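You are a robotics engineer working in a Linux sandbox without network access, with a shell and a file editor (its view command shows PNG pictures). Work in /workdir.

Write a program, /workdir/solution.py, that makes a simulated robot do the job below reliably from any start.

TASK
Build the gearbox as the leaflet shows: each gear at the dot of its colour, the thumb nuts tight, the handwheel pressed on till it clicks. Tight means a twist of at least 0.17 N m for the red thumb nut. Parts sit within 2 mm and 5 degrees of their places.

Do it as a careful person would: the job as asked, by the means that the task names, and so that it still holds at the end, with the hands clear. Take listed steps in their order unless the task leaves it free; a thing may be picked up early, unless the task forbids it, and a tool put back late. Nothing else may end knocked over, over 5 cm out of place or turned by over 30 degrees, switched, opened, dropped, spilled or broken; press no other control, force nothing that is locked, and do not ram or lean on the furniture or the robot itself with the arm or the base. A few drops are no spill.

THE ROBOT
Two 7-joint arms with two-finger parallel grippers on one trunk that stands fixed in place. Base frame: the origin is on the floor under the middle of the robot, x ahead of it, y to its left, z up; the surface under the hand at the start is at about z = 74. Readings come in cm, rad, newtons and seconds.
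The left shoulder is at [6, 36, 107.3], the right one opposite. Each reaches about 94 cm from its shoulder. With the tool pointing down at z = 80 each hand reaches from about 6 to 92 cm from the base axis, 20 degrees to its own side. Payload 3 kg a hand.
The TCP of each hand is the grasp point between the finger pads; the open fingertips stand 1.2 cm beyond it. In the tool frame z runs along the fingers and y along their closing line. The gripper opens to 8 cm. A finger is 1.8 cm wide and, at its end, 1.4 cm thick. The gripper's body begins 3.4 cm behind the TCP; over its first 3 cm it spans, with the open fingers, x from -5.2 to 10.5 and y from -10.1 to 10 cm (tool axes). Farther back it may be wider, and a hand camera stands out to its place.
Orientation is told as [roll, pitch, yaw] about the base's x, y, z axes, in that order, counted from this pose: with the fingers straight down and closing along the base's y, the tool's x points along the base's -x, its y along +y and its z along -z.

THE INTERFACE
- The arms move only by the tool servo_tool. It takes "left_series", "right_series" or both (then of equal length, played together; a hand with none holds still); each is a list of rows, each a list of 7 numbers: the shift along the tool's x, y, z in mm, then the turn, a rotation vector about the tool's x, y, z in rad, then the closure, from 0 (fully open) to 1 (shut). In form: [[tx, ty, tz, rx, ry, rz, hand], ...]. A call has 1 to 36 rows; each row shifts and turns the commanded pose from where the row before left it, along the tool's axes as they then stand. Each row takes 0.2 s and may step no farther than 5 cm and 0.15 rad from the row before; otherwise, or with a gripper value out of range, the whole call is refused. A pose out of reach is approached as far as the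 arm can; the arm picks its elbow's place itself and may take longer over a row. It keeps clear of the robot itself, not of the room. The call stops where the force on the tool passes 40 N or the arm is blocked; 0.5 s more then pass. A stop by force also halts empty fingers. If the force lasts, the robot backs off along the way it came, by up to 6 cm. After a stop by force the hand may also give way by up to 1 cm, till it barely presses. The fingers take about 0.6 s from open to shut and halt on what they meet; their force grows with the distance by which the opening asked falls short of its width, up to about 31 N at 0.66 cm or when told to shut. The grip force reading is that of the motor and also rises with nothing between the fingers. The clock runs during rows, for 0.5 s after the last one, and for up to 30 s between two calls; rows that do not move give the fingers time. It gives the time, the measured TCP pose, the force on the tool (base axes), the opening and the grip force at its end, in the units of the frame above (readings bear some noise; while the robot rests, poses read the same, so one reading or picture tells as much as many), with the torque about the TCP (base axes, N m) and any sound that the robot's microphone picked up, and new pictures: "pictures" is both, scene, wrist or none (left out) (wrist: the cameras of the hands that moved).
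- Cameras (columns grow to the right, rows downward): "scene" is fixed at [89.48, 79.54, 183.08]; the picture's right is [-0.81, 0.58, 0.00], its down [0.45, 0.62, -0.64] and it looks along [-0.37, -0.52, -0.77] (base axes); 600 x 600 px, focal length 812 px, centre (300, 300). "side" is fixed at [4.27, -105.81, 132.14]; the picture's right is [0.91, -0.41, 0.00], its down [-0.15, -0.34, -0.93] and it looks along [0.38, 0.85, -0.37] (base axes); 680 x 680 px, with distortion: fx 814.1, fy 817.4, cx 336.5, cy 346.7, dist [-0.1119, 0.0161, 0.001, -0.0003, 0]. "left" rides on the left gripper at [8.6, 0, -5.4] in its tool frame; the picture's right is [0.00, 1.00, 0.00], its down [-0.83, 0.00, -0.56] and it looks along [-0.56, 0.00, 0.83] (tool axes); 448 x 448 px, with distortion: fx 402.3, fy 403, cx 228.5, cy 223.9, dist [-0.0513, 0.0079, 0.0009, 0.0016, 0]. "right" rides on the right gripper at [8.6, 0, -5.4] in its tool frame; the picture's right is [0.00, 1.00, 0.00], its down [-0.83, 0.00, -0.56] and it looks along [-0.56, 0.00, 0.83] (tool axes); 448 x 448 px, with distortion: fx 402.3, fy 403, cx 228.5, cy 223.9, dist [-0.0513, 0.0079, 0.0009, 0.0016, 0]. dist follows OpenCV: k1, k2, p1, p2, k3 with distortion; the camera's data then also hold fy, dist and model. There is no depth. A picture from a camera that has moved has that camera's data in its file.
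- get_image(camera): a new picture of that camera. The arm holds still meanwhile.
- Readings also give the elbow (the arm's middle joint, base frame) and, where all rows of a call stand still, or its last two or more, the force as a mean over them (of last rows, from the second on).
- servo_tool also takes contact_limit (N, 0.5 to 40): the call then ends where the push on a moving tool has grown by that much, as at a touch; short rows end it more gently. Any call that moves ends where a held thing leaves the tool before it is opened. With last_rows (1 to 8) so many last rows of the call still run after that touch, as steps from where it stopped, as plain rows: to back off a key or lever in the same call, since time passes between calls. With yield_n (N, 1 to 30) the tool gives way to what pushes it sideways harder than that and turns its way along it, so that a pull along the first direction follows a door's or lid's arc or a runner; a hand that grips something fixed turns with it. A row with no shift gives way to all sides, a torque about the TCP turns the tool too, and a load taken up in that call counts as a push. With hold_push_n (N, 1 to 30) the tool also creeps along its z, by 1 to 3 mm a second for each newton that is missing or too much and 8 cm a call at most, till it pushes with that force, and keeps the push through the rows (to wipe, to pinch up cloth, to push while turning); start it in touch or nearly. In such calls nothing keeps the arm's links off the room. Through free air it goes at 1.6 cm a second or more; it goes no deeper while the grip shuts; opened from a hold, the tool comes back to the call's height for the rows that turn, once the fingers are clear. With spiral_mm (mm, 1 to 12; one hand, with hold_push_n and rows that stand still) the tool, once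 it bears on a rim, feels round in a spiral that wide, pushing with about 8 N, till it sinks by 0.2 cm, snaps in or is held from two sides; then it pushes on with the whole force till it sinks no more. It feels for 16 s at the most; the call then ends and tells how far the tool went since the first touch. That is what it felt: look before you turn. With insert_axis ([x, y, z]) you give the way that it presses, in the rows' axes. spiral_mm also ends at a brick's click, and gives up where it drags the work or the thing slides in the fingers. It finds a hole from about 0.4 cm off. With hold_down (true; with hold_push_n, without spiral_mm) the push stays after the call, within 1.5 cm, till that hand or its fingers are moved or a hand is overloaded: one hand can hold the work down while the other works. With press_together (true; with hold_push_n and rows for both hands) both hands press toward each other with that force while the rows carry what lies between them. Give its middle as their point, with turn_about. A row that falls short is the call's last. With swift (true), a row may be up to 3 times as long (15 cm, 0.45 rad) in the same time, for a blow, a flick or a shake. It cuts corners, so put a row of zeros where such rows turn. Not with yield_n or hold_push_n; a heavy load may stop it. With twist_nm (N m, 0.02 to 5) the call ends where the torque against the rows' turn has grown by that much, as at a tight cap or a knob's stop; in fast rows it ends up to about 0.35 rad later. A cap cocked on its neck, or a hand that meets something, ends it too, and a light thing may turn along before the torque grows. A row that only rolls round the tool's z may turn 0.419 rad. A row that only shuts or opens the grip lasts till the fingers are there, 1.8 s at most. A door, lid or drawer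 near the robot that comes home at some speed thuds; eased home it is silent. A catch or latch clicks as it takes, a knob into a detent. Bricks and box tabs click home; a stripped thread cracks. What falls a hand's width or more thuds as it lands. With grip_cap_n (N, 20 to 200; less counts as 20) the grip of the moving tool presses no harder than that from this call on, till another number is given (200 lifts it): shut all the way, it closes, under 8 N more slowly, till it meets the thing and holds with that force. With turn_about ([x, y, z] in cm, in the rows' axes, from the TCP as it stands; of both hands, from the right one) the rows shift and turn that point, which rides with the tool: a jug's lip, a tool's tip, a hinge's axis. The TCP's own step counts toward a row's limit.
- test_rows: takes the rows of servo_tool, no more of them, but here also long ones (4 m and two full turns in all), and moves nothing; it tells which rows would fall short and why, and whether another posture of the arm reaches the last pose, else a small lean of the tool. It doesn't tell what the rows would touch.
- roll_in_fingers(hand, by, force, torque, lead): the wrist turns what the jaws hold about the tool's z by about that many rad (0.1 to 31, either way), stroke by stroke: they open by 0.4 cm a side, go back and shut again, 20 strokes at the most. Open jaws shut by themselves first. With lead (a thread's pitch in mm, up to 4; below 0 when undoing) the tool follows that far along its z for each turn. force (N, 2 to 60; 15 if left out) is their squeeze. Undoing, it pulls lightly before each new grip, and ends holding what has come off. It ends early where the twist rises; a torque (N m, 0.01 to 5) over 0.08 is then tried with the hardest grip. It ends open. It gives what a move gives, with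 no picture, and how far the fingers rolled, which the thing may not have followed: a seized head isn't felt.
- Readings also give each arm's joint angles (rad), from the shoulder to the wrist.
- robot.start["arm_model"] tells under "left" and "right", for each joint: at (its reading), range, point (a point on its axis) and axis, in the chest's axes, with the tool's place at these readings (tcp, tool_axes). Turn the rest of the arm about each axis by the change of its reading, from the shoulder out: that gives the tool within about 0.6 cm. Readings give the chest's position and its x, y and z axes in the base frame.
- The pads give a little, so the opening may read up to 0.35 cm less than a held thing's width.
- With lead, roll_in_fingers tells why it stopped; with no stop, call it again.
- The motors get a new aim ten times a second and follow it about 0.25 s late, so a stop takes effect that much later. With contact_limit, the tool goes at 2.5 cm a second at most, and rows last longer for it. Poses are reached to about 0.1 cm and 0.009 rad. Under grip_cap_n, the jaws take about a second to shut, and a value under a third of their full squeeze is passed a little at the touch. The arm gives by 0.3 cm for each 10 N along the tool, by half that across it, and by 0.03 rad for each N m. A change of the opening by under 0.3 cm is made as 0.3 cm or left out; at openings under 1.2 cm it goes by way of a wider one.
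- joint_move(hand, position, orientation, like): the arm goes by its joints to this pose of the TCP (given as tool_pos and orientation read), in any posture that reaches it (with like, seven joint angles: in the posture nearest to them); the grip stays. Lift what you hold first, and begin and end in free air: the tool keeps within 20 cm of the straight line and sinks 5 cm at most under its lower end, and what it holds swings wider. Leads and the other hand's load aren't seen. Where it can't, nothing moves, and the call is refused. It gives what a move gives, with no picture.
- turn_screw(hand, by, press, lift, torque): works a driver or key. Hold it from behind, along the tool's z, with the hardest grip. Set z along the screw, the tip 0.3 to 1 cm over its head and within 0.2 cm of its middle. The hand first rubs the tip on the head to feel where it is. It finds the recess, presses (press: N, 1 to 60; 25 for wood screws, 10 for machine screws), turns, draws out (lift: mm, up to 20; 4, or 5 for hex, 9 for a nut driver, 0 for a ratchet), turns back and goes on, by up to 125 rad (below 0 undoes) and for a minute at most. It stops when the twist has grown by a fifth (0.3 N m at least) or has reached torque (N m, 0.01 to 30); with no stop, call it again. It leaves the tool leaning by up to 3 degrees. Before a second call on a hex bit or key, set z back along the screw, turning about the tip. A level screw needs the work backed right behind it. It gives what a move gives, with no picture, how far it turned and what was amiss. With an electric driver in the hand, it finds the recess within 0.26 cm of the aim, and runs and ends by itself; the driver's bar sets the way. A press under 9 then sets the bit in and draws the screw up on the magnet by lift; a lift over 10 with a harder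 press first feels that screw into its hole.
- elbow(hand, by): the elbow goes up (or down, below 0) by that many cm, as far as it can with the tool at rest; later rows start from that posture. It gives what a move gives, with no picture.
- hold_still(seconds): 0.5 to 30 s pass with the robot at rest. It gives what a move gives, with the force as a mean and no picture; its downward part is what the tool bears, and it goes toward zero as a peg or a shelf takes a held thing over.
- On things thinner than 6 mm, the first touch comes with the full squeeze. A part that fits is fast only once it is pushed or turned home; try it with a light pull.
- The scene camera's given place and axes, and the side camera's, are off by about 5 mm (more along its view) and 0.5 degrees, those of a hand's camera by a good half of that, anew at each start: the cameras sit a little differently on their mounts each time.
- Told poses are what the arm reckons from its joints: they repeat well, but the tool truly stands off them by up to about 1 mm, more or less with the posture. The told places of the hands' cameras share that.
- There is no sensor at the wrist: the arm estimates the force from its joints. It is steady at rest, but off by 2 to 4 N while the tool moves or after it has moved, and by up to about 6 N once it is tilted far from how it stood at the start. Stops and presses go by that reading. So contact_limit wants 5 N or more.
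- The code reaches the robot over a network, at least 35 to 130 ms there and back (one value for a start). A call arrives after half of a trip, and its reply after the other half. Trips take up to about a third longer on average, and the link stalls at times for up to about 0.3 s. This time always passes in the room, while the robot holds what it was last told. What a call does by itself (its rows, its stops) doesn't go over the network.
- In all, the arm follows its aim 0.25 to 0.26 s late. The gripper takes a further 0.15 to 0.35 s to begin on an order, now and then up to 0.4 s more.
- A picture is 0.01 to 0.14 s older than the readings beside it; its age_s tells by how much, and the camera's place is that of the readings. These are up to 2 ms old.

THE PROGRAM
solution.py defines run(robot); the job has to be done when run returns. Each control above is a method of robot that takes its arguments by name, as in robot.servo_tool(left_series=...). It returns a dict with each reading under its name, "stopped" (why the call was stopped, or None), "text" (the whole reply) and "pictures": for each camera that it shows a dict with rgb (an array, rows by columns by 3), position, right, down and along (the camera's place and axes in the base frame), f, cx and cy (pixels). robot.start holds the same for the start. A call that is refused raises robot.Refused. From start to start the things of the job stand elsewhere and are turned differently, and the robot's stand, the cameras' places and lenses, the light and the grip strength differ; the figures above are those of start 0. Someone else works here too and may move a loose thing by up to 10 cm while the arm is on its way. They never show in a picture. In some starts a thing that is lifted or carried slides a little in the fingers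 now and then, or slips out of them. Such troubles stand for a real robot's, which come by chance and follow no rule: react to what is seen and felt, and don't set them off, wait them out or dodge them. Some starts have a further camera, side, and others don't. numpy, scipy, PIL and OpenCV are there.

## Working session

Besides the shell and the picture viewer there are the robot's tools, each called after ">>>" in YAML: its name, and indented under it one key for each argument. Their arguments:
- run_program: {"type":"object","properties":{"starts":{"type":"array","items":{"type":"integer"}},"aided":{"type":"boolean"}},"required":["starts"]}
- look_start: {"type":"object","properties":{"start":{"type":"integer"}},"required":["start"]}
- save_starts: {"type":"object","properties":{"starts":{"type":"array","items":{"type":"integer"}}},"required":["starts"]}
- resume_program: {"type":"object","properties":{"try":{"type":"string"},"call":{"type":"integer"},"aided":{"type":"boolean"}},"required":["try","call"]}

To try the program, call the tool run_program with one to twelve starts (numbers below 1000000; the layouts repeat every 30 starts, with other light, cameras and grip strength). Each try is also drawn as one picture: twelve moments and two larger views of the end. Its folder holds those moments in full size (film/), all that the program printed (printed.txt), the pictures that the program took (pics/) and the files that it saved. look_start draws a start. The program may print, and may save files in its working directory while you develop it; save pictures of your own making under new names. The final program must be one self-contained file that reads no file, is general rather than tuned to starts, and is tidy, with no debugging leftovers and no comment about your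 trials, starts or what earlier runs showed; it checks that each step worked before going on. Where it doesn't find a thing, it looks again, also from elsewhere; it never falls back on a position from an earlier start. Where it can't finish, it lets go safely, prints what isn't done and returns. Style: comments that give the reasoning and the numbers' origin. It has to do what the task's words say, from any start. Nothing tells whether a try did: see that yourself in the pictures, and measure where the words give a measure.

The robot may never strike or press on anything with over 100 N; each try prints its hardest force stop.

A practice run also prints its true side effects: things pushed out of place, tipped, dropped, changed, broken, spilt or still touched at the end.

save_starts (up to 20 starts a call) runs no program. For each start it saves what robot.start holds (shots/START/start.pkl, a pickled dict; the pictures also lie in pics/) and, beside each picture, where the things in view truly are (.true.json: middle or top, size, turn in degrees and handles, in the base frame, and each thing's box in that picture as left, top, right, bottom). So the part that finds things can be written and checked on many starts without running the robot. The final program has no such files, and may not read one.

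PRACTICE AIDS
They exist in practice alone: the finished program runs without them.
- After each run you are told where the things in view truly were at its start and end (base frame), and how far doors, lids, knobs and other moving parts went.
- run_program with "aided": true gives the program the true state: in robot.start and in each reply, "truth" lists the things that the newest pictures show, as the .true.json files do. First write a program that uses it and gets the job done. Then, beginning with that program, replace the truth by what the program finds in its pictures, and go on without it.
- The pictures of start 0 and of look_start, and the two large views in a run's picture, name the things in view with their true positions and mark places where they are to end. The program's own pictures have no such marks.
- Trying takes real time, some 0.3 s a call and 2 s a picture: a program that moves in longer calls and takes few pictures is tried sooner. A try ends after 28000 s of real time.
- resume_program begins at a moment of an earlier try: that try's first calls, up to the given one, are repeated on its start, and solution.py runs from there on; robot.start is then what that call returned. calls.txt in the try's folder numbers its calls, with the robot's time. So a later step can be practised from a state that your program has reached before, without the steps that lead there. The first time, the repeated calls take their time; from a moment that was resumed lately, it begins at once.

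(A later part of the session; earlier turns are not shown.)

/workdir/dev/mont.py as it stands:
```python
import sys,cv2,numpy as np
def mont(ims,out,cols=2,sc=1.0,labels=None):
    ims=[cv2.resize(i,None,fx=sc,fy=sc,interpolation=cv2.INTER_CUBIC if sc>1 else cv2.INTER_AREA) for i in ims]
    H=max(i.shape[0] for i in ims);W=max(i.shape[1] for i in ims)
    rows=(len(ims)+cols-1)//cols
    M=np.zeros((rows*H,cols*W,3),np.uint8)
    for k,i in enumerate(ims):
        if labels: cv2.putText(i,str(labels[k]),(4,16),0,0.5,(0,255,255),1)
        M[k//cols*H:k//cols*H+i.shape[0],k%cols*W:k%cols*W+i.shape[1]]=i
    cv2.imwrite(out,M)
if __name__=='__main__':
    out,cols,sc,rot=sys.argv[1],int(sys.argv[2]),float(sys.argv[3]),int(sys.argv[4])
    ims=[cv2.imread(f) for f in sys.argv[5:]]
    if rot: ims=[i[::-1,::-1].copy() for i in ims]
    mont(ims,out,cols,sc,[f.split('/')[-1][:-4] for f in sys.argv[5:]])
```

```bash
cd /workdir && cat src/40_bench.py src/50_hands.py
```

```text
# ---------------------------------------------------------------- the bench and ways over it

HAND_BOXES = [  # in the tool's frame: palm, the block on its back, camera, stalk, wrist
    ([-3.1, -10.2, -10.5], [3.1, 10.2, -3.4]), ([-5.3, -2.2, -8.6], [-3.0, 2.2, -3.9]),
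    ([6.5, -2.2, -9.0], [10.7, 2.2, -4.1]), ([3.0, -1.2, -10.5], [8.0, 1.2, -5.5]),
    ([-6.5, -6.5, -28.0], [6.5, 6.5, -10.5])]
CORNERS = np.array(list(product((0, 1), repeat=3)))
CRUISE = BENCH_Z + 15  # a carried gear then passes over the finished gearbox


def gaps(boxes, tool, cloud):
    """Each box's distance from the bench top and a cloud of points (below 0: overlap)."""
    low, high = np.array(boxes, float).transpose(1, 0, 2)[:, :, None]
    over_bench = apply(tool, low + CORNERS * (high - low))[..., 2].min(1) - BENCH_Z
    local = apply(inverse(tool), cloud)
    local = local[np.all((local > low.min(0) - 3) & (local < high.max(0) + 3), axis=1)]
    outside = np.maximum(low - local, local - high)
    apart = norm(np.maximum(outside, 0), axis=2) + np.minimum(outside.max(2), 0)
    return np.minimum(apart.min(1, initial=3.0), over_bench)


def clearance(tool, opening, cloud):
    """The room round the fingers and round the rest of the hand."""
    return gaps([*finger_boxes(opening)], tool, cloud).min(), gaps(HAND_BOXES, tool, cloud).min()


def backed(tool, distance):
    return tool @ pose([0, 0, -distance])


class Bench:
    """What is known to stand on the bench, and how the arms get about between it."""

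    def __init__(self, robot):
        self.link = Link(robot)
        self.arms = [Arm(self.link, name) for name in ("left", "right")]
        self.things, self.base, self.leaflet, self.plan = [], None, None, None
        self.working = None

    def cloud(self, near=None, without=()):
        clouds = [thing.cloud for thing in self.things if thing not in without
                  and all(thing is not arm.load for arm in self.arms)]
        cloud = np.concatenate([np.zeros((0, 3)), *clouds])
        return cloud if near is None else cloud[norm((cloud - near)[:, :2], axis=1) < 24]

    def room(self, arm, tool, cloud):
        """The least gap round the hand and what it carries."""
        boxes = [*finger_boxes(arm.opening), *HAND_BOXES]
        if arm.load:
            own = apply(arm.grasp, arm.load.shape.cloud)
            boxes.append((own.min(0), own.max(0)))
        return gaps(boxes, tool, cloud).min()

    def route(self, arm, goal):
        """Up, across by the joints, and down: the lowest such way that is clear."""
        cloud, here = self.cloud(), arm.tool
        need = min(2.0, self.room(arm, here, cloud) - 0.2, self.room(arm, goal, cloud) - 0.2)
        for height in (0, CRUISE, CRUISE + 6, CRUISE + 12, CRUISE + 19):
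            top, over = (raised(T, max(0.0, height - T[2, 3])) for T in (here, goal))
            first, last = arm.solve(top) if height else arm.reading("joint angles"), arm.solve(over)
            if first is None or last is None:
                continue
            count = int(np.abs(last - first).max() / 0.05) + 2
            way = [arm.forward(joints)[0] for joints in np.linspace(first, last, count)]
            way += [raised(T, rise) for T, end in ((here, top), (goal, over))
                    for rise in np.arange(0, end[2, 3] - T[2, 3], 2.0)]
            if all(self.room(arm, T, cloud) >= need for T in way):
                return top, over, last
        raise Trouble(f"no clear way for the {arm.name} hand")

    def travel(self, arm, goal):
        """Takes a hand through free air, after the other one has got out of the way."""
        if self.working not in (None, arm):
            self.park(self.working)
        self.working = arm
        top, over, joints = self.route(arm, goal)
        stopped = top[2, 3] > arm.tool[2, 3] + 0.2 and arm.move(top)
        stopped = stopped or self.swing_to(arm, over, joints)
        stopped = stopped or over[2, 3] > goal[2, 3] + 0.05 and arm.move(goal)
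        if stopped:
            raise Trouble(f"the {arm.name} hand was stopped on its way: {stopped}")

    def swing_to(self, arm, goal, joints, splits=3):
        """A joint move; the robot refuses wide arcs, so those are made in halves."""
        try:
            return arm.jump(goal, joints)
        except self.link.robot.Refused as refusal:
            if not splits:
                raise Trouble(f"the {arm.name} arm can't go there: {refusal}") from None
        half = (arm.reading("joint angles") + joints) / 2
        return (self.swing_to(arm, arm.forward(half)[0], half, splits - 1)
                or self.swing_to(arm, goal, joints, splits - 1))

    def park(self, arm):
        self.travel(arm, pose([36, 52 * arm.side, BENCH_Z + 34], tool_axes(0)))
        self.working = None

    # ------------------------------------------------------------ looking

    def look(self, arm):
        view = arm.look()
        view.base = self.base and self.base.pose
        return view

    @staticmethod
    def aimed(arm, point, way, slope, distance):
        """The tool's pose at which its camera looks at point, along way and down by slope."""
        along = arm.eye.mount[:3, 2]
        axes = tool_axes(way, slope - np.arcsin(along[2]))
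        return pose(point - axes @ (arm.eye.mount[:3, 3] + distance * along), axes)

    def view(self, arm, point, way, slope=rad(52), distance=20.0, subject=None):
        """Takes a picture of a point, from as near the wished-for side as there is room."""
        cloud, others = self.cloud(point), self.cloud(point, [subject])
        others = others[others[:, 2] > point[2]] - point
        options = []
        for aside, steeper, farther in product((0, 20, -20, 40, -40, 65, -65), (0, 12, -12, 24),
                                               (0, 4, 9)):
            T = self.aimed(arm, point, way + rad(aside), slope + rad(steeper), distance + farther)
            sight = unit(apply(T, arm.eye.mount[:3, 3]) - point)
            hidden = np.any(norm(np.cross(others, sight), axis=1) < 1.0) and subject is not None
            options.append((abs(aside) / 20 + abs(steeper) / 12 + farther / 4 + 3 * hidden, T))
        for _, T in sorted(options, key=lambda option: option[0]):
            if arm.solve(T) is not None and self.room(arm, T, cloud) > 2.0:
                self.travel(arm, T)
                return self.look(arm)
        raise Trouble(f"the {arm.name} camera can't get a view of {np.round(point)}")

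    def sweep(self, shift=(0, 0)):
        """Overlapping pictures of the whole bench, from over the height of the leaflet."""
        views = []
        for arm, columns in zip(self.arms, ((52, 34, 16), (-38, -20, -2))):
            for number, y in enumerate(columns):
                for x in (54, 38, 22)[::-1 if number % 2 else 1]:
                    T = self.aimed(arm, np.r_[np.add([x, y], shift), BENCH_Z + 40], 0, rad(70), 0)
                    if arm.solve(T) is not None:
                        self.travel(arm, T)
                        views.append(self.look(arm))
        return views

    def survey(self):
        """Finds the fixed things, calibrates both cameras on the base, and lists the parts."""
        for arm in self.arms:
            arm.move(raised(arm.tool, max(0.0, BENCH_Z + 34 - arm.tool[2, 3])))
        self.park(self.arms[1])
        views = self.sweep()
        for arm in self.arms:
            arm.eye.balance([view for view in views if view.eye is arm.eye])
        base = find_base(views)
        if base is None:
            views += self.sweep((8, 9))
            base = find_base(views)
        if base is None:
            raise Trouble("the base's three dots are nowhere to be seen")
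        self.base, self.leaflet = Thing(BASE, base, fitted=True), find_leaflet(views, base)
        self.things = [self.base, *filter(None, [self.leaflet])]
        for arm in self.arms[::-1]:
            self.calibrate(arm)
        self.list_loose(views)

    def list_loose(self, views):
        """Puts what the views show in the place of all that was known of loose things."""
        for view in views:
            view.base = self.base.pose
        self.plan = Plan(views, BENCH_Z)
        self.things = [t for t in self.things if t.fitted or t is self.leaflet]
        self.things += find_racks(views)
        for kind in KINDS:
            self.add_parts(kind, views)

    def add_parts(self, kind, views):
        known = [thing for thing in self.things if thing.kind is kind]
        if len(known) < kind.count:
            found = find_parts(kind, views, self.open_to_parts, known)
            self.things += found[:kind.count - len(known)]

    def take_stock(self):
        """Looks over the whole bench anew."""
        views = self.sweep()
        near = showing(views, self.base.middle)
        if match(BASE, self.base.pose, near, 3) < 0.35:
            self.shift_gearbox(find_moved_base(views, self.base.pose) @ inverse(self.base.pose))
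        self.list_loose(views)

    def shift_gearbox(self, change):
        for thing in self.things:
            if thing.fitted:
                thing.pose = change @ thing.pose

    def track_gearbox(self, arm, views):
        """Follows the base, which slides a little when pushed, by its outline or the plate's."""
        self.shift_gearbox(pose(UP * (arm.level - self.base.pose[2, 3])))
        mark = next((t for t in self.things if t.fitted and t.kind is PLATE), self.base)
        T = fit(mark.shape, mark.pose, views, [0.3, 0.3, 0, 0, 0, 0.02], (14, 8, 5, 3, 2))
        if match(mark.shape, T, views, 1.5) < 0.25:
            raise Trouble("the gearbox is not where it was")
        if mark is self.base:  # the dots are truer than the outline
            T = fit(DOTS, T, views, [0.05, 0.05, 0, 0, 0, 0.002], (3, 2))
        self.shift_gearbox(T @ inverse(mark.pose))

    def open_to_parts(self, point):
        """False on and behind the leaflet, whose drawings have the parts' colours."""
        if self.leaflet is None:
            return True
        _, along, before = apply(inverse(self.leaflet.pose), point)
        return abs(along) > 23 or before > 1.0

    def calibrate(self, arm):
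        """Finds how the camera sits on the hand, from views of the dots from all round."""
        dots = apply(self.base.pose, [0, 3.6, BLOCK_TOP])
        way, views = arm.bearing_to(dots), []
        for aside, slope, distance, offset in (
                (0, 56, 28, (-5, 6)), (0, 56, 28, (-5, -6)), (0, 36, 24, (0, 0)),
                (0, 76, 20, (0, 0)), (65, 56, 20, (3, 0)), (30, 56, 18, (-2, 0)),
                (-35, 56, 18, (2, 0)), (-80, 56, 20, (-2, 0))):
            looking = way + arm.side * rad(aside)
            point = dots + turn(UP * looking) @ [*offset, 0]
            views.append(self.view(arm, point, looking, rad(slope), distance))
        self.base.pose = fit(DOTS, self.base.pose, views, [1, 1, 0.1, 0, 0, 0.1],
                             (14, 10, 6, 4, 3, 2, 2), [0.3, 0.3, 0.3, 0.01, 0.01, 0.01])
        arm.level = self.base.pose[2, 3]
        if match(DOTS, self.base.pose, views, 1.5) < 0.5:
            raise Trouble(f"the {arm.name} camera's pictures of the base don't agree")

# ---------------------------------------------------------------- taking and carrying

JAW_ROOM = 1.0  # the jaws open this much wider than the part
HOVER = 5.0  # the last look is taken from this far before a grasp
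TOUCH = 8  # N; the force reading wanders by up to 5 N in free air
PITCHES = (0, 6, 12, 20, 30, 40, 46, 56, 66, 80, 95, 110, 122, 134, 142)
DETOUR = 15  # cost of a grasp after which the part must be set down and taken anew
STROKE = np.pi / 2  # a nut is turned by two lobes at a time


def tilt_of(tool):
    """Angle between the fingers and straight down."""
    return np.pi - lean_of(tool)


def squared(kind, grasp):
    """Shutting pads centre a part between them and turn its axis square to their line."""
    axis, held = grasp[:3, 2], UP * kind.hold
    shift = -EY * apply(grasp, held)[1]
    return nudged(grasp, np.r_[shift, swing(axis, unit(axis * [1, 0, 1]))], held)


class Hands(Bench):
    """Chooses grasps, picks parts up and sets them down."""

    def strain(self, arm, tool, opening, cloud):
        """The cost of working at a tool pose: little room, or the camera turned far round."""
        fingers, body = clearance(tool, opening, cloud)
        if fingers < 0.04 or body < 0.35:
            return np.inf
        round_about = wrap(heading(-tool[:3, 0]) - arm.bearing_to(tool[:3, 3]) + arm.side * 0.4)
        return 6 * (0.7 - min(fingers, 0.7)) + (2 - min(body, 2)) + 0.3 * abs(round_about)

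    @staticmethod
    def reaches(arm, tool, rise=HOVER):
        return all(arm.solve(T) is not None for T in (tool, raised(tool, rise)))

    def placing(self, arm, grasp, seat):
        """The best turn about a seat's axis for fitting a held part: (cost, tool, rise).

        rise is how far over the seat the part is let go. Only a spacer may be let go
        early, as its stud guides it the rest of the way.
        """
        kind, foot = seat.kind, apply(self.base.pose, seat.place)
        spins = (0, np.pi) if kind is PLATE else rad(np.arange(0, 360, 15))
        tools = [self.base.pose @ upright(seat.place, spin) @ inverse(grasp) for spin in spins]
        if tilt_of(tools[0]) > rad(kind.slant):
            return np.inf, None, 0
        cloud = self.cloud(foot)
        cloud = cloud[norm((cloud - foot)[:, :2], axis=1) > 0.7]  # less what it goes on
        swept = round(STROKE / spins[1]) + 1 if kind is NUT else 1
        for rise in (0, 1.5, 3) if kind is SPACER else (0,):
            costs = [self.strain(arm, raised(T, rise + 0.3), kind.width + JAW_ROOM, cloud)
                     for T in tools]
            costs = np.max([np.roll(costs, back) for back in range(swept)], 0)
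            for index in np.argsort(costs)[:np.isfinite(costs).sum()]:
                if all(self.reaches(arm, tools[index - back], self.hover(seat))
                       for back in range(swept)):
                    return costs[index] + rise, tools[index], rise
        return np.inf, None, 0

    @staticmethod
    def hover(seat):
        """From this far over a seat, the camera sees both the held part and the gearbox."""
        return max(6.0, seat.entry + 3)

    @staticmethod
    def grips(thing, axes, shift):
        """Tool poses with these axes round a part, each with its price; full grips first.

        Near the bench the pads may have to take the part less deep, or by their lower
        corner, or with the jaws 5 degrees nearer to level than the part lies.
        """
        kind, centre = thing.kind, apply(thing.pose, [shift, 0, thing.kind.hold])
        levelled = axes @ turn(EX * np.clip(axes[2, 1], -rad(5), rad(5)))
        corner = -0.45 * np.sign(axes[2, 0]) * (abs(axes[2, 0]) > 0.15)
        for price, turned, aside, less in (
                (0, axes, 0, 0), (0.5, axes, 0, 0.15), (1, levelled, corner, 0),
                (1.5, levelled, corner, 0.15), (2.5, levelled, corner, 0.3)):
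            yield price, pose(centre, turned) @ pose([-aside, 0, -min(kind.depth + less, 1.02)])

    def grasping(self, arm, thing, seat):
        """The best grasp of a part, as its pose in the tool's frame: (cost, grasp)."""
        kind, cloud, own = thing.kind, self.cloud(thing.middle), thing.cloud
        spins = (0, np.pi) if kind is PLATE else rad(np.arange(0, 360, 7.5))
        shifts = (0, 2, -2, 3.8, -3.8) if kind is PLATE else (0,)
        lobe = {NUT: np.pi / 4, WHEEL: np.pi / 5}.get(kind)
        opening, shut = kind.width + JAW_ROOM, [*finger_boxes(kind.width + 0.3)]
        best = (np.inf, None)
        if norm((thing.middle - arm.pivots[0])[:2]) > 92:
            return best
        for pitch in sorted({sign * p for p in PITCHES for sign in (1, -1)}, key=abs):
            if abs(pitch) / 4 + (DETOUR if abs(pitch) > kind.slant else 0) > best[0]:
                break
            options = []
            for spin, shift in product(spins, shifts):
                axes = thing.pose[:3, :3] @ tool_axes(spin, rad(pitch))
                if tilt_of(axes) > rad(52) or abs(axes[2, 1]) > 0.42:
                    continue
                cost = abs(pitch) / 4 + abs(shift) / 3 + 3 * abs(axes[2, 1])
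                if lobe:  # the pads should meet two lobes each, or the part turns
                    cost += abs(wrap(spin + np.pi / 2 - lobe / 2, lobe)) * 2
                for price, tool in self.grips(thing, axes, shift):
                    strain = self.strain(arm, tool, opening, cloud)
                    if strain < np.inf and gaps(shut, tool, own).min() > 0:
                        options.append((cost + price + strain, tool))
                        break
            for cost, tool in sorted(options, key=lambda option: option[0]):
                if cost < best[0] and self.reaches(arm, tool) and all(
                        min(clearance(T, opening, cloud)) > 0.04
                        for T in (backed(tool, 1), backed(tool, 2.5), backed(tool, HOVER))
                        ) and arm.solve(backed(tool, HOVER)) is not None:
                    grasp = inverse(tool) @ thing.pose
                    cost += min(self.placing(arm, squared(kind, grasp), seat)[0], DETOUR)
                    best = min(best, (cost, grasp), key=lambda option: option[0])
                    break
        return best

    def inspect(self, arm, thing):
        """Looks at a part from two sides and takes its pose from those pictures."""
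        kind, expected = thing.kind, thing.middle
        way = arm.bearing_to(expected) - arm.side * rad(15)
        views = [self.view(arm, expected, way + rad(aside), rad(50),
                           17 + 1.1 * thing.shape.radius, thing) for aside in (-38, 38)]
        T, score = recognise(kind, expected, views)
        if score < LIKELY:  # it may have toppled
            others = [other for other in self.things if other.kind is kind and other is not thing]
            near = find_parts(kind, views, lambda point: norm(point - expected) < 4, others)
            if not near:
                raise Trouble(f"the {kind.name} is not where it was seen")
            T = near[0].pose
        thing.pose = T

    def settle(self, arm, goal, tolerance=0.05):
        """The joints stick a little, so what is left of a move is tried again."""
        for _ in range(3):
            if norm(arm.tool[:2, 3] - goal[:2, 3]) < tolerance:
                break
            arm.move(goal)

    def pick(self, arm, thing, grasp):
        kind = thing.kind
        arm.set_jaws(kind.width + JAW_ROOM + 1)
        self.travel(arm, backed(thing.pose @ inverse(grasp), HOVER))
        views = [self.look(arm)]
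        thing.pose = fit(kind.shape, thing.pose, views, [0.1, 0.1, 0.02, 0, 0, 0.02], (4, 3, 2, 2))
        if likeness(kind, thing.pose, views) < LIKELY - 0.15:
            raise Trouble(f"the {kind.name} has moved")
        tool = thing.pose @ inverse(grasp)
        arm.set_jaws(kind.width + JAW_ROOM)
        arm.move(tool, contact_limit=TOUCH + 1)
        if norm(arm.tool[:3, 3] - tool[:3, 3]) > 0.3:
            arm.move(backed(tool, HOVER))
            raise Trouble(f"the hand met something on its way to the {kind.name}")
        arm.set_jaws(0)
        if not -0.4 < arm.opening - kind.width < 0.3:
            width = arm.opening
            self.let_go(arm, kind)
            raise Trouble(f"the jaws shut to {width} cm, which is not the {kind.name}")
        arm.load, arm.grasp = thing, squared(kind, inverse(arm.tool) @ thing.pose)
        if arm.move(raised(arm.tool, HOVER), step=1.0):
            raise Trouble(f"the {kind.name} did not come up with the hand")
        self.regard(arm, self.look(arm))

    def regard(self, arm, view):
        """Measures how the part sits in the fingers now, as it may have slid or tipped."""
        kind, held = arm.load.kind, view.tool @ arm.grasp
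        if arm.opening < kind.width / 2:
            raise Trouble(f"the {kind.name} has slipped out of the fingers")
        views, options = [view.seen_from(held)], []
        steady, slid = [0.05, 0.05, 0.15, 0, 0, 0.1], [0.12, 0.12, 0.4, 0.08, 0.08, 0.2]
        for spread, slide in ((steady, 0), (slid, 0), (slid, 0.5), (slid, 1.0)):
            T = fit(kind.shape, pose(-held[2, :3] * slide), views, spread, (10, 6, 4, 2, 2))
            T = polish(kind, T, views, np.multiply(spread, [0.3] * 5 + [1]))
            options.append((likeness(kind, T, views) - 0.07 * (spread is slid), T))
            if options[0][0] > 0.85:
                break
        score, T = max(options, key=lambda option: option[0])
        if score > LIKELY:  # a spacer can't be made out before the white leaflet
            arm.grasp = arm.grasp @ T

    def let_go(self, arm, kind):
        """Opens the jaws and draws the hand back along its fingers."""
        arm.set_jaws(kind.width + JAW_ROOM)
        if arm.load:
            arm.load.pose, arm.load = arm.tool @ arm.grasp, None
        arm.move(backed(arm.tool, HOVER + 1))

    def free_spots(self, radius, near):
        """Places on bare bench with room for a part and the fingers; the handiest first."""
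        cells = 2 * int((radius + 2) / Plan.CELL) + 1
        bare = cv2.erode(cv2.blur(self.plan.share["bench"], (5, 5)), np.ones((cells, cells)))
        spots = self.plan.points[::8, ::8][bare[::8, ::8] > 0.6]
        room = cKDTree(self.cloud()[:, :2]).query(spots[:, :2])[0] - radius
        # Both arms work with their fingers straight down from 36 to 74 cm off a shoulder.
        stretch = sum(np.maximum(np.abs(norm((spots - arm.pivots[0])[:, :2], axis=1) - 55) - 15, 0)
                      for arm in self.arms)
        costs = stretch + 2 * np.maximum(7 - room, 0) + norm(spots - near, axis=1) / 10
        return [spots[n] for n in np.argsort(costs) if room[n] > 2.5]

    def resting(self, arm):
        """The tool's pose for putting the held part on the bench, as upright as can be."""
        kind, grasp = arm.load.kind, arm.grasp
        across = grasp[:3, :3].T @ EY  # the jaws' line, in the part's frame
        spots = self.free_spots(kind.shape.radius, arm.tool[:3, 3])
        # A nut rights itself from 30 degrees, and stays on its edge from 70 to 115.
        for lean in (0, 8, 15, 22, 30, 45, 60, 75, 90, 105, 112, 125, 140, 160, 180):
            for spot in spots[:40:4]:
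                cloud, options = self.cloud(spot), []
                for sign, yaw in product((1, -1), rad(np.arange(0, 360, 20))):
                    T = pose(axes=turn(UP * yaw) @ turn(across * sign * rad(lean)))
                    own = apply(T, kind.shape.cloud)
                    place = spot - np.r_[apply(T, kind.shape.middle)[:2], own[:, 2].min()]
                    tool = pose(place) @ T @ inverse(grasp)
                    if tilt_of(tool) < rad(52):
                        cost = self.strain(arm, raised(tool, 0.1), kind.width + JAW_ROOM, cloud)
                        options.append((cost, tool))
                for cost, tool in sorted(options, key=lambda option: option[0]):
                    if cost < np.inf and self.reaches(arm, tool):
                        return tool
        raise Trouble(f"there is no place to set the {kind.name} down")

    def set_down(self, arm):
        tool = self.resting(arm)
        self.travel(arm, raised(tool, 2.5))
        before = arm.grasp
        self.regard(arm, self.look(arm))
        sunk = (tool @ before)[2, 3] - (tool @ arm.grasp)[2, 3]
        arm.move(raised(tool, sunk - 0.15), contact_limit=TOUCH)
        self.let_go(arm, arm.load.kind)
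```

```bash
cd /workdir && cat src/60_job.py dev/hooks.py dev/lg dev/calls dev/show.py dev/build.py
```

```text
# ---------------------------------------------------------------- the job

PRESS = 29  # N; push fits take up to about 25, and a call is stopped at 40
LEAD = 0.1  # the studs' thread: six turns took a nut down by 0.6 cm
TRIES = 5  # for each part


class Fitter(Hands):
    """Puts the parts into their seats, one after the other."""

    def build(self):
        self.survey()
        for seat in SEATS:
            self.fill(seat)

    def fill(self, seat):
        for _ in range(TRIES):
            try:
                arm = self.fetch(seat)
                self.mount(arm, seat)
                return
            except Trouble as trouble:
                print(f"Trying again: {trouble}.")
                self.empty_hands()
                self.take_stock()
                if self.already_in(seat):
                    return
        raise Trouble(f"the {seat.kind.name} did not go in")

    def seat_pose(self, seat):
        return self.base.pose @ pose(seat.place)

    # ------------------------------------------------------------ getting a part

    def loose(self, kind):
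        return [thing for thing in self.things if thing.kind is kind and not thing.fitted]

    def search(self, kind):
        """Looks for a missing part: closely round the gearbox, then all over from elsewhere."""
        arm = min(self.arms, key=lambda arm: norm(arm.pivots[0] - self.base.middle))
        way = arm.bearing_to(self.base.middle)
        self.add_parts(kind, [self.view(arm, self.base.middle, way + rad(aside), rad(58), 28)
                              for aside in (-75, -30, 30, 75)])
        for shift in ((8, 9), (-7, -9), (16, 0)):
            if not self.loose(kind):
                self.add_parts(kind, self.sweep(shift))
        if not self.loose(kind):
            raise Trouble(f"no {kind.name} is to be seen")

    def choose(self, seat):
        """The part and the hand that serve a seat best. Parts on the base are in the way."""
        if not self.loose(seat.kind):
            self.search(seat.kind)
        foot = self.seat_pose(seat)[:3, 3]
        parts = self.loose(seat.kind)
        parts = [part for part in parts if np.all(np.abs(
            apply(inverse(self.base.pose), part.middle)[:2]) < FLANGE.max(0))] or parts

        def guess(pair):  # a cheap first order: how far the arm is stretched or folded
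            return (pair[0] is not self.working) * 8 + sum(
                abs(norm((point - pair[0].pivots[0])[:2]) - 52) for point in (pair[1].middle, foot))

        best = (np.inf, None, None)
        for arm, part in sorted(product(self.arms, parts), key=guess):
            best = min(best, (self.grasping(arm, part, seat)[0], arm, part), key=lambda b: b[0])
            if best[0] < 6:
                break
        if best[1] is None:
            return min(product(self.arms, parts), key=guess)
        return best[1:]

    def fetch(self, seat):
        """Ends with a part held so that it can be fitted; gives the arm that has it."""
        seen = set()
        for _ in range(12):
            arm, thing = self.choose(seat)
            if (arm, thing) not in seen:
                self.inspect(arm, thing)
            cost, grasp = self.grasping(arm, thing, seat)
            if cost > DETOUR and (arm, thing) not in seen:  # the close look may change the choice
                seen.add((arm, thing))
                continue
            if grasp is None:
                raise Trouble(f"there is no room to grasp the {seat.kind.name}")
            self.pick(arm, thing, grasp)
            if self.placing(arm, arm.grasp, seat)[1] is not None:
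                return arm
            self.set_down(arm)
            seen.clear()
        raise Trouble(f"the {seat.kind.name} can't be brought upright into a hand")

    # ------------------------------------------------------------ putting it in

    def aligned(self, arm, seat):
        """The tool's pose nearest to the present one with the held part in its seat."""
        yaw = heading(straightened(arm.tool @ arm.grasp, np.zeros(3))[:, 0])
        if seat.kind is PLATE:
            yaw -= wrap(yaw - heading(self.base.pose[:, 0]), np.pi)
        return upright(self.seat_pose(seat)[:3, 3], yaw) @ inverse(arm.grasp)

    def shaft_lean(self, seat, view):
        """How far the tip of the shaft under a top bearing's seat stands off its axis."""
        if seat.kind is not BEARING or seat.place[2] < PLATE_Z:
            return np.zeros(3)
        gear_kind = next(kind for kind in GEARS if POCKETS[kind.colour] == seat.place[:2])
        tip, straight = tip_of(gear_kind), self.base.pose @ pose([*seat.place[:2], GEAR_Z])
        T = fit(tip, straight, [view], [0.2, 0.2, 0, 0, 0, 0], (10, 6, 4, 2, 2))
        return (T - straight)[:3, 3] * (match(tip, T, [view]) > 0.3)

    def sink(self, arm, goal, near):
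        """Lowers the part till it bears, and feels round for the hole if that is too early."""
        arm.move(raised(goal, -0.2), contact_limit=TOUCH)
        for options in ({}, {"spiral_mm": 2.5}, {"spiral_mm": 4}):
            if arm.tool[2, 3] - goal[2, 3] > near and arm.opening > arm.load.kind.width / 2:
                arm.push(10, 4, **options)
        if arm.opening < arm.load.kind.width / 2:
            raise Trouble(f"the {arm.load.kind.name} has slipped out of the fingers")
        return arm.tool[2, 3] - goal[2, 3] <= near

    def lower(self, arm, seat):
        """One try at taking the held part down into its seat; tells if it got there."""
        _, tool, rise = self.placing(arm, arm.grasp, seat)
        if tool is None:
            raise Trouble(f"the {seat.kind.name} has tipped in the fingers")
        self.travel(arm, raised(tool, self.hover(seat)))
        view = self.look(arm)
        self.regard(arm, view)
        self.track_gearbox(arm, [view])
        goal, lean = self.aligned(arm, seat), self.shaft_lean(seat, view)
        over = pose(lean) @ raised(goal, seat.entry + 0.35)
        if seat.kind in (YELLOW, PINION):
            # Teeth that come in from the side turn the other gear into mesh; from above
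            # they would land on it. They overlap at 0.75 cm, the foot still over its bearing.
            aside = pose(self.base.pose[:3, 0] * 0.55)
            arm.move(aside @ over, aside @ raised(goal, 0.75), contact_limit=TOUCH)
            over = raised(goal, 0.75)
            arm.move(over, step=0.15)
        elif arm.move(over, contact_limit=TOUCH + 2):
            return False
        self.settle(arm, over)
        if seat.kind is BEARING and seat.entry > POCKET_DEPTH:
            # First onto the shaft, which may lean; then with the shaft over the pocket.
            caught = pose(lean) @ raised(goal, seat.entry - 0.25)
            if not self.sink(arm, caught, 0.05):
                return False
            arm.move(raised(goal, arm.tool[2, 3] - goal[2, 3]))
        if self.sink(arm, raised(goal, rise), seat.home):
            return True
        # A bearing in the mouth of a tight pocket stays high till it is pressed.
        return seat.kind is BEARING and arm.tool[2, 3] - goal[2, 3] < POCKET_DEPTH - 0.05

    def mount(self, arm, seat):
        """Fits the held part, lets go of it and checks that it sits."""
        thing = arm.load
        for _ in range(3):
            if self.lower(arm, seat):
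                break
            arm.move(raised(arm.tool, self.hover(seat)), step=1.0)
        else:
            raise Trouble(f"the {seat.kind.name} won't go down into its seat")
        if seat.kind is NUT:
            self.screw(arm, seat)
        self.let_go(arm, seat.kind)
        if seat.kind in (BEARING, WHEEL):
            self.press(arm, seat)
        if not self.sits(arm, thing, seat):
            raise Trouble(f"the {seat.kind.name} is not in its seat")

    def press(self, arm, seat):
        """Pushes a bearing or the wheel home with the fingertips, astride its shaft."""
        top = self.seat_pose(seat)[:3, 3] + UP * (0.7 if seat.kind is BEARING else 1.25)
        goal = pose(top + UP * 1.2, tool_axes(heading(-arm.tool[:, 0])))
        arm.set_jaws(1.2)
        arm.move(raised(goal, seat.entry + 0.6))
        self.settle(arm, raised(goal, seat.entry + 0.6))
        arm.move(raised(goal, -0.2), contact_limit=TOUCH)
        arm.push(PRESS, 8)
        if arm.tool[2, 3] - goal[2, 3] > 0.22:  # on the rim: the pads drag it round
            arm.push(4)
            arm.push(PRESS, 4, spiral_mm=1.5)
        arm.move(raised(goal, HOVER + 2))
        arm.set_jaws(seat.kind.width + JAW_ROOM + 1)

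    def screw(self, arm, seat):
        """Runs the held nut down, stroke by stroke, till the hardest grip can't turn it."""
        opening = 1 - (NUT.width + JAW_ROOM) / 8

        def rolling(angle, closure, follow=0.0):
            return [[0, 0, 10 * follow / 4, 0, 0, angle / 4, closure]] * 4

        def regrip(back):
            return [[0.0] * 6 + [opening], *rolling(-back, opening), [0.0] * 6 + [opening],
                    [0.0] * 6 + [1.0]]

        stroke = rolling(STROKE, 1.0, LEAD * STROKE / 2 / np.pi) + regrip(STROKE)
        for count in range(14):
            if arm.servo(stroke * 3):
                raise Trouble("the hand was stopped while it turned a nut")
            if count >= 6:
                widths = [arm.opening]
                for _ in range(5):
                    arm.servo([[0, 0, 0, 0, 0, np.pi / 20, 1.0]])
                    widths.append(arm.opening)
                LOG('WIDTHS', count, widths)
                if np.max(widths - np.minimum.accumulate(widths)) > 0.06:
                    return
                arm.servo(regrip(np.pi / 4))
        raise Trouble("a nut keeps turning")

    def sits(self, arm, thing, seat):
        """Looks from two sides whether a part is in its seat, and if so books it as fitted."""
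        kind, foot = seat.kind, self.seat_pose(seat)[:3, 3]
        thing.pose = upright(foot, heading(thing.pose[:, 0]))
        views = [self.look(arm)]
        way = heading(-arm.tool[:, 0])
        way -= np.sign(wrap(way - arm.bearing_to(foot))) * rad(55)
        views.append(self.view(arm, thing.middle, way, rad(52), 20 + kind.shape.radius, thing))
        self.track_gearbox(arm, views)
        there = upright(self.seat_pose(seat)[:3, 3], heading(thing.pose[:, 0]))
        spread = [0.2, 0.2, 0.3, 0.03, 0.03, 0.2]
        T = polish(kind, fit(kind.shape, there, views, spread, (10, 6, 4)), views, spread)
        off = apply(T, kind.shape.middle) - apply(there, kind.shape.middle)
        LOG('SITS', kind.name, off, np.degrees(lean_of(T)).round(1), round(overlap(kind.shape, T, views), 2), round(match(kind.shape, T, views, 1.5), 2))
        thing.fitted = (match(kind.shape, T, views, 1.5) > 0.3 and norm(off[:2]) < 0.3
                        and abs(off[2]) < 0.24 and lean_of(T) < rad(7))
        if kind is PLATE:
            there = self.aligned_plate(thing, seat)
        thing.pose = there if thing.fitted else T
        return thing.fitted

    def aligned_plate(self, thing, seat):
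        return self.seat_pose(seat)

    def already_in(self, seat):
        """A gear, spacer or plate that left the fingers early may have dropped into its seat."""
        foot = self.seat_pose(seat)[:3, 3]
        for thing in self.loose(seat.kind):
            if seat.kind in (*GEARS, SPACER, PLATE) and norm(thing.pose[:3, 3] - foot) < 0.6:
                return self.sits(self.working, thing, seat)
        return False

    def empty_hands(self):
        """Sets down what a hand still holds."""
        for arm in self.arms:
            if arm.load:
                arm.set_jaws(0)
                if arm.opening < arm.load.kind.width / 2:
                    arm.load = None
                else:
                    arm.move(raised(arm.tool, max(0.0, CRUISE - arm.tool[2, 3])), step=1.0)
                    self.set_down(arm)


def run(robot):
    fitter = Fitter(robot)
    try:
        fitter.build()
        print("The gearbox is built.")
    except Trouble as trouble:
        print(f"Not done: {trouble}.")
    fitter.park(fitter.working)
# ---- development hooks
import pickle as _pk, time as _tm, os as _os, traceback as _tb, sys as _sys
np.set_printoptions(precision=3,suppress=True,linewidth=200)
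_N=[0]; _B=[None]; _LOG=open('log.txt','w',buffering=1); _VIEWS=open('views.pkl','wb')
def LOG(*a): print(f'[{_N[0]}]',*a,file=_LOG)
_call=Link.call
def _logged(self,control,**a):
    try: r=_call(self,control,**a)
    except Exception as e: LOG('  REFUSED',control,e); raise
    _N[0]+=1; h=a.get('hand') or ('left' if 'left_series' in a else 'right')
    extra=' | '.join(l for l in r['text'].split('\n') if not l.startswith(('left_','right_','chest','time_s')) and 'joints allow' not in l and l.strip())
    opt={k:v for k,v in a.items() if 'series' not in k and k not in('hand','position','orientation','like')}
    LOG('   ',control[:5],h[0],len(a.get(h+'_series',[])),opt or '','t',r['time_s'],'p',r[h+'_tool_pos'],r[h+'_orientation'],'F',r[h+'_wrist_force'],'T',r[h+'_ft_torque'],'w',r[h+'_grip_width'],r[h+'_grasp_force'],extra[:400])
    return r
Link.call=_logged
_look=Arm.look
def _looked(self):
    v=_look(self); _N[0]+=1; v.n=_N[0]; f=_sys._getframe(2); tag=f.f_code.co_name+'<'+f.f_back.f_code.co_name
    LOG('    look',self.name,tag)
    _pk.dump(dict(n=_N[0],tag=tag,hand=self.name,rgb=v.rgb,focal=v.focal,centre=v.centre,lens=v.lens,tool=v.tool,opening=v.opening,mount=self.eye.mount,wood=self.eye.wood,load=self.load and self.load.kind.name,grasp=self.grasp,base=_B[0] and _B[0].base and _B[0].base.pose),_VIEWS); _VIEWS.flush()
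    return v
Arm.look=_looked
def _thing(t): return dict(kind=KINDS.index(t.kind) if t.kind else None,shape=None if t.kind else ([BASE,LEAFLET]+RACKS).index(t.shape),**{k:v for k,v in vars(t).items() if k not in('kind','shape')})
def SAVE(b,name):
    st=dict(n=_N[0],things=[_thing(t) for t in b.things],plan=vars(b.plan),working=b.working and b.working.name,
      arms=[dict(mount=a.eye.mount,wood=a.eye.wood,closure=a.closure,level=a.level,load=b.things.index(a.load) if a.load else None,grasp=a.grasp,model={k:getattr(a,k) for k in('first_joints','limits','pivots','axes','first_tool')}) for a in b.arms])
    if name!='survey': st['plan']=None
    _pk.dump(st,open(f'state_{name}.pkl','wb')); LOG('SAVED',name)
def RESTORE(cls,robot,path):
    st=_pk.load(open(path,'rb')); b=_B[0]=cls.__new__(cls); b.link=Link(robot); b.things=[]; _N[0]=st['n']
    for d in st['things']:
        k=KINDS[d['kind']] if d['kind'] is not None else None
        t=Thing(k.shape if k else ([BASE,LEAFLET]+RACKS)[d['shape']],d['pose'],k); vars(t).update({a:v for a,v in d.items() if a not in('kind','shape')}); b.things.append(t)
    b.base=b.things[0]; b.leaflet=b.things[1]; b.plan=Plan.__new__(Plan)
    vars(b.plan).update(st['plan'] or _pk.load(open(_os.path.dirname(path)+'/state_survey.pkl','rb'))['plan']); b.arms=[]
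    if st['plan'] or True: _os.path.exists('state_survey.pkl') or _os.symlink(_os.path.realpath(_os.path.dirname(path)+'/state_survey.pkl'),'state_survey.pkl')
    for name,d in zip(('left','right'),st['arms']):
        a=Arm.__new__(Arm); a.link,a.name,a.side=b.link,name,1 if name=='left' else -1; vars(a).update(d['model']); a.eye=Eye.__new__(Eye); a.eye.mount,a.eye.wood=d['mount'],d['wood']
        a.level=d.get('level',73.93); a.closure,a.grasp,a.load=d['closure'],d['grasp'],None if d['load'] is None else b.things[d['load']]; b.arms.append(a)
    b.working=next((a for a in b.arms if a.name==st['working']),None)
    return b
def LIST(b):
    for t in b.things: LOG('THING',t.kind.name if t.kind else 'fixed',t.middle,'lean %.0f yaw %.0f'%(np.degrees(lean_of(t.pose)),np.degrees(heading(t.pose[:,0]))))

def _wrap(cls,name,after):
    f=getattr(cls,name)
    def g(self,*a,**k):
        _B[0]=self; pre=dict(base=self.base and self.base.pose,grasp=[x.grasp for x in self.arms],t=_tm.process_time()); r=f(self,*a,**k); after(self,pre,r,*a,**k); return r
    setattr(cls,name,g)
def _deg(T): return np.degrees(turn_of(T[:3,:3])).round(1)
def _r(x): return np.round(x,2)
_wrap(Fitter,'survey',lambda b,p,r:(LIST(b),LOG('LEVELS',[a.level for a in b.arms],'leaflet',b.leaflet and _r((inverse(b.base.pose)@b.leaflet.pose)[:3,3])),SAVE(b,'survey')))
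_wrap(Fitter,'take_stock',lambda b,p,r:LOG('STOCK',[(k.name,len(b.loose(k))) for k in KINDS],_r(b.base.pose[:3,3]-p['base'][:3,3])))
_wrap(Fitter,'fill',lambda b,p,r,s:(LOG('FILLED',SEATS.index(s),s.kind.name,'cpu %.0f'%(_tm.process_time()-p['t'])),SAVE(b,str(SEATS.index(s)))))
_wrap(Fitter,'inspect',lambda b,p,r,a,t:LOG('INSPECT',a.name,t.kind.name,_r(t.middle),'lean %.0f'%np.degrees(lean_of(t.pose))))
_wrap(Fitter,'pick',lambda b,p,r,a,t,g:LOG('PICKED',a.name,t.kind.name,'pitch %.0f'%np.degrees(tilt_of(g)),_r(apply(g,UP*t.kind.hold)),a.opening))
_wrap(Fitter,'set_down',lambda b,p,r,a:LOG('SETDOWN',a.name,_r(a.tool[:3,3]),'lean %.0f'%np.degrees(lean_of(a.tool@a.grasp))))
_wrap(Fitter,'regard',lambda b,p,r,a,v:LOG('REGARD',_r(apply(a.grasp,UP*a.load.kind.hold)),'by',_r(apply(a.grasp,UP*a.load.kind.hold)-apply(p['grasp'][b.arms.index(a)],UP*a.load.kind.hold)),_deg(a.grasp@inverse(p['grasp'][b.arms.index(a)])),'like %.2f'%likeness(a.load.kind,v.tool@a.grasp,[v])))
_wrap(Fitter,'track_gearbox',lambda b,p,r,a,v:LOG('TRACK',_r(b.base.pose[:3,3]-p['base'][:3,3]),_deg(b.base.pose@inverse(p['base']))[2]))
_wrap(Fitter,'shaft_lean',lambda b,p,r,s,v:r.any() and LOG('LEAN',_r(r)))
_wrap(Fitter,'sink',lambda b,p,r,a,g,n:LOG('SINK',a.load.kind.name,r,_r(a.tool[:3,3]-g[:3,3])))
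_print=print
def print(*a,**k):
    _print(*a,**k)
    if 'file' not in k: LOG('PRINT',*a)
#!/bin/bash
# dev/lg run [pattern] : summary lines of a log
grep -vE "^\[[0-9]+\]  |SAVED|THING" /workdir/runs/$1/log.txt | grep -E "${2:-.}" | cut -c1-170
#!/bin/bash
# dev/calls run from to
awk -v a=$2 -v b=$3 '{n=substr($1,2)+0; if(n>=a&&n<=b) print}' /workdir/runs/$1/log.txt | grep -v SAVED | sed -E "s/'insert_axis': \[[^]]*\],? ?//; s/ T \[[^]]*\]//; s/ +/ /g; s/contact_limit/cl/; s/hold_push_n/hp/; s/stopped in row ([0-9]+) \([a-z ]*\):/STOP\1/; s/the force on the tool changed by as much as was asked.*/touch/" | cut -c1-${4:-190}
# python dev/show.py run cols scale n1 n2 ...  -> v/a.png ; no numbers: list
exec(open('dev/D.py').read())
V=views_of(sys.argv[1])
if len(sys.argv)==2: print([(v.n,v.tag) for v in V])
else:
    W=[v for v in V if str(v.n) in sys.argv[4:]]
    mont([v.rgb[:,:,::-1].copy() for v in W],'v/a.png',int(sys.argv[2]),float(sys.argv[3]),[f'{v.n} {v.tag}' for v in W])
# python dev/build.py [experiment file]  -> solution.py ; without argument: the final program
import sys,glob
s=''.join(open(f).read() for f in sorted(glob.glob('/workdir/src/*.py')))
if len(sys.argv)>1: s+='\n'+open('/workdir/dev/hooks.py').read()+'\n'+''.join(open(f).read() for f in sys.argv[1:])
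open('/workdir/solution.py','w').write(s)
```

```bash
cd /workdir && cat dev/D.py | cut -c1-220 | head -110; ls runs | tail -8; ls runs/016_start0 | head -30
```

```text
# dataset helpers: exec this
import sys,pickle,glob,time,json; sys.path.insert(0,'dev')
for _f in sorted(glob.glob('src/*.py')): exec(compile(open(_f).read(),_f,'exec'))
from mont import mont
np.set_printoptions(precision=3,suppress=True,linewidth=170); LOG=print
NOM=pose([8.6,0,-5.4],np.array([[0,1,0],[-0.8274,0,-0.5616],[-0.5616,0,0.8274]]).T)
def load(path):
    L=pickle.load(open(path+'/log.pkl','rb')); eyes={}; V=[]; T=None
    for v in L:
        if v['tag']=='truth': T=v['T']; continue
        tool=pose(v['p'],v['R'])
        if v['hand'] not in eyes: eyes[v['hand']]=Eye(v['pic'],tool); eyes[v['hand']].mount=NOM.copy()
        w=View(eyes[v['hand']],v['pic'],tool,v['w']); w.tag=v['tag']; w.hand=v['hand']; V.append(w)
    for h,e in eyes.items():
        c=np.concatenate([chroma_of(w.rgb)[:330:4,::4].reshape(-1,2) for w in V if w.hand==h])
        c=c[norm(c-WOOD,axis=1)<0.2]; e.wood=np.median(c,0)
    return V,eyes,T
def overlay(view,items,crop=None,sc=3,pad=14):
    P=[view.outline(s,T,c)[0] for s,T in items for c in s.prisms]; P=np.concatenate(P)
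    if crop is None and len(P): crop=np.r_[np.maximum(P.min(0)-pad,0),np.minimum(P.max(0)+pad,448)].astype(int)
    if crop is None: crop=(0,0,448,448)
    x0,y0,x1,y1=crop; im=view.rgb[y0:y1,x0:x1,::-1]
    if sc>10: sc=sc/max(im.shape[:2])
    im=cv2.resize(im,None,fx=sc,fy=sc,interpolation=cv2.INTER_CUBIC)
    for p in P: cv2.circle(im,tuple(np.round(((p-[x0,y0]+0.5)*sc-0.5)*16).astype(int)),12,(255,0,255),-1,cv2.LINE_AA,4)
    return im
def plane(view,T,ra,rb,s=80,grid=0.5,gain=1.2):
    A,B=np.meshgrid(np.arange(ra[0],ra[1],1/s),np.arange(rb[1],rb[0],-1/s))
    uv=view.project(apply(T,np.stack([A,B,0*A],-1))).astype(np.float32)
    im=cv2.remap(view.rgb[:,:,::-1],uv[...,0],uv[...,1],cv2.INTER_CUBIC); im=np.clip(im*gain,0,255).astype(np.uint8)
    if grid:
        for x in np.arange(np.ceil(ra[0]/grid)*grid,ra[1],grid):
            for y in np.arange(np.ceil(rb[0]/grid)*grid,rb[1],grid):
                u,v=int(round((x-ra[0])*s)),int(round((rb[1]-y)*s)); whole=abs(x-round(x))+abs(y-round(y))<1e-6
                cv2.drawMarker(im,(u,v),(255,255,0) if whole else (0,0,0),cv2.MARKER_CROSS,7 if whole else 3)
                if whole and abs(x-np.ceil(ra[0]))<1e-6: cv2.putText(im,'%g'%y,(2,v-3),0,0.4,(255,255,255))
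                if whole and abs(y-np.ceil(rb[0]))<1e-6: cv2.putText(im,'%g'%x,(u+2,im.shape[0]-4),0,0.4,(255,255,255))
    return im
def side(view,c,ra,rb,**k):
    d=unit((np.array(c)-view.camera[:3,3])*[1,1,0]); a=np.cross(d,UP); return plane(view,pose(c,np.c_[a,UP,np.cross(a,UP)]),ra,rb,**k)
def resid(shape,T,views,reach=2):
    out=[]
    for v,c in product(views,shape.prisms):
        p,n,_=v.outline(shape,T,c)
        if len(p)>=4:
            o,f=v.edges(c,p,n,reach); out.append(o[f])
    o=np.concatenate(out); return np.round([np.median(o),1.48*np.median(abs(o-np.median(o)))],2)
DOTS=Shape(*[(c,1.9,1.9,circle(0.45,24,(x,3.6))) for c,x in (('blue',-3.85),('yellow',0),('orange',3.85))])
def calib(V,eyes,T0):
    out={}
    for h in eyes:
        W=[v for v in V if v.hand==h and v.tag=='cal']
        if W: out[h]=fit(DOTS,T0,W,[1,1,1,0,0,0.1],reaches=(16,12,8,5,3,2,2),mount_spread=[.3,.3,.3,.01,.01,.01])
    return out
def tune(make,par,jobs,spread,step=0.04,rounds=3,slack=0.7):
    """jobs: list of [T,views]"""
    def score(par,refit=False):
        s=make(**par); tot=0
        for j in jobs:
            T=fit(s,j[0],j[1],spread,reaches=(3,2,2) if refit else (2,))
            if refit: j[0]=T
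            tot+=match(s,T,j[1],slack)
        return tot/len(jobs)
    for r in range(rounds):
        best=score(par,True)
        for k in par:
            for sg in (1,-1):
                moved=False
                while True:
                    p=dict(par); p[k]=round(p[k]+sg*step,3); s=score(p)
                    if s>best+1e-4: best,par,moved=s,p,True
                    else: break
                if moved: break
        step/=2; print(round(best,3),par)
    return par
def load0(path):
    V,e,_=load(path); M=pickle.load(open('v/mount0.pkl','rb'))
    for h in e: e[h].mount=M[h]
    return V
def load7(s):
    V,e,T=load(f'runs/007_start{s}'); b=[t for t in T if t['name']=='gearbox base'][0]
    best=None
    for flip in (0,180):
        T0=upright(b['centre'][:2]+[74],rad(b['yaw']+flip)); m=match(DOTS,T0,[v for v in V if v.tag=='cal'][:3],5)
        if best is None or m>best[0]: best=m,T0
    return V,e,T,calib(V,e,best[1])
def truth(T,name): return [t for t in T if t['name']==name]
def views_of(run):
    out=[]; f=open(f'runs/{run}/views.pkl','rb')
    while True:
        try: d=pickle.load(f)
        except EOFError: break
        e=Eye.__new__(Eye); e.mount,e.wood=d['mount'],d['wood']
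        v=View(e,dict(rgb=d['rgb'],f=d['focal'][0],fy=d['focal'][1],cx=d['centre'][0],cy=d['centre'][1],dist=d['lens']),d['tool'],d['opening'])
        v.n,v.tag,v.hand,v.load,v.grasp=d['n'],d['tag'],d['hand'],d['load'],d['grasp']; v.base=d.get('base'); out.append(v)
    return out
def state_of(run,name):
    st=pickle.load(open(f'runs/{run}/state_{name}.pkl','rb')); L=[]
    for d in st['things']:
        k=KINDS[d['kind']] if d['kind'] is not None else None
        t=Thing(k.shape if k else ([BASE,LEAFLET]+RACKS)[d['shape']],d['pose'],k); vars(t).update({a:v for a,v in d.items() if a not in('kind','shape')}); L.append(t)
    return L
012_start0
013_start0
014_start0
015_start0
016_start0
016_start1
016_start5
016_start9
calls.txt
film
film.png
log.txt
pics
printed.txt
solution.py
state_0.pkl
state_1.pkl
state_2.pkl
state_3.pkl
state_4.pkl
state_5.pkl
state_6.pkl
state_7.pkl
state_8.pkl
state_9.pkl
state_survey.pkl
views.pkl
```

```bash
cd /workdir && for r in 0 1; do echo == $r; dev/lg 016_start$r "PRINT|FILLED|STOCK|SETDOWN" ; done
```

```text
== 0
[105] FILLED 0 bearing cpu 4
[136] FILLED 1 bearing cpu 2
[169] FILLED 2 bearing cpu 7
[181] PRINT Trying again: the jaws shut to 1.06 cm, which is not the blue gear.
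[218] STOCK [('bearing', 3), ('blue gear', 1), ('yellow gear', 1), ('orange pinion', 1), ('spacer', 4), ('top plate', 1), ('thumb nut', 4), ('handwheel', 1)] [0. 0. 0.]
[242] FILLED 3 blue gear cpu 18
[266] FILLED 4 yellow gear cpu 4
[290] FILLED 5 orange pinion cpu 2
[314] FILLED 6 spacer cpu 1
[342] FILLED 7 spacer cpu 1
[367] FILLED 8 spacer cpu 1
[388] FILLED 9 spacer cpu 1
[404] PRINT Trying again: the gearbox is not where it was.
[413] SETDOWN right [ 80.01 -36.02  81.09] lean 0
[451] STOCK [('bearing', 3), ('blue gear', 0), ('yellow gear', 0), ('orange pinion', 0), ('spacer', 0), ('top plate', 1), ('thumb nut', 4), ('handwheel', 1)] [0. 0. 0.]
[467] PRINT Trying again: the gearbox is not where it was.
[469] PRINT Not done: there is no place to set the top plate down.
== 1
[106] FILLED 0 bearing cpu 4
[140] FILLED 1 bearing cpu 2
[174] FILLED 2 bearing cpu 3
[181] PRINT Trying again: the blue gear has moved.
[218] STOCK [('bearing', 3), ('blue gear', 1), ('yellow gear', 1), ('orange pinion', 1), ('spacer', 4), ('top plate', 1), ('thumb nut', 4), ('handwheel', 1)] [0. 0. 0.]
[239] FILLED 3 blue gear cpu 17
[252] PRINT Trying again: the jaws shut to 1.05 cm, which is not the yellow gear.
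[289] STOCK [('bearing', 3), ('blue gear', 0), ('yellow gear', 1), ('orange pinion', 1), ('spacer', 4), ('top plate', 1), ('thumb nut', 4), ('handwheel', 1)] [0. 0. 0.]
[294] PRINT Trying again: there is no room to grasp the yellow gear.
[331] STOCK [('bearing', 3), ('blue gear', 0), ('yellow gear', 1), ('orange pinion', 1), ('spacer', 4), ('top plate', 1), ('thumb nut', 4), ('handwheel', 1)] [0. 0. 0.]
[356] FILLED 4 yellow gear cpu 44
[385] FILLED 5 orange pinion cpu 2
[406] FILLED 6 spacer cpu 1
[432] FILLED 7 spacer cpu 2
[456] FILLED 8 spacer cpu 1
[477] FILLED 9 spacer cpu 2
[488] PRINT Trying again: the top plate did not come up with the hand.
[526] STOCK [('bearing', 3), ('blue gear', 0), ('yellow gear', 0), ('orange pinion', 0), ('spacer', 0), ('top plate', 1), ('thumb nut', 4), ('handwheel', 1)] [0. 0. 0.]
[542] PRINT Trying again: the gearbox is not where it was.
[544] PRINT Not done: there is no place to set the top plate down.
```

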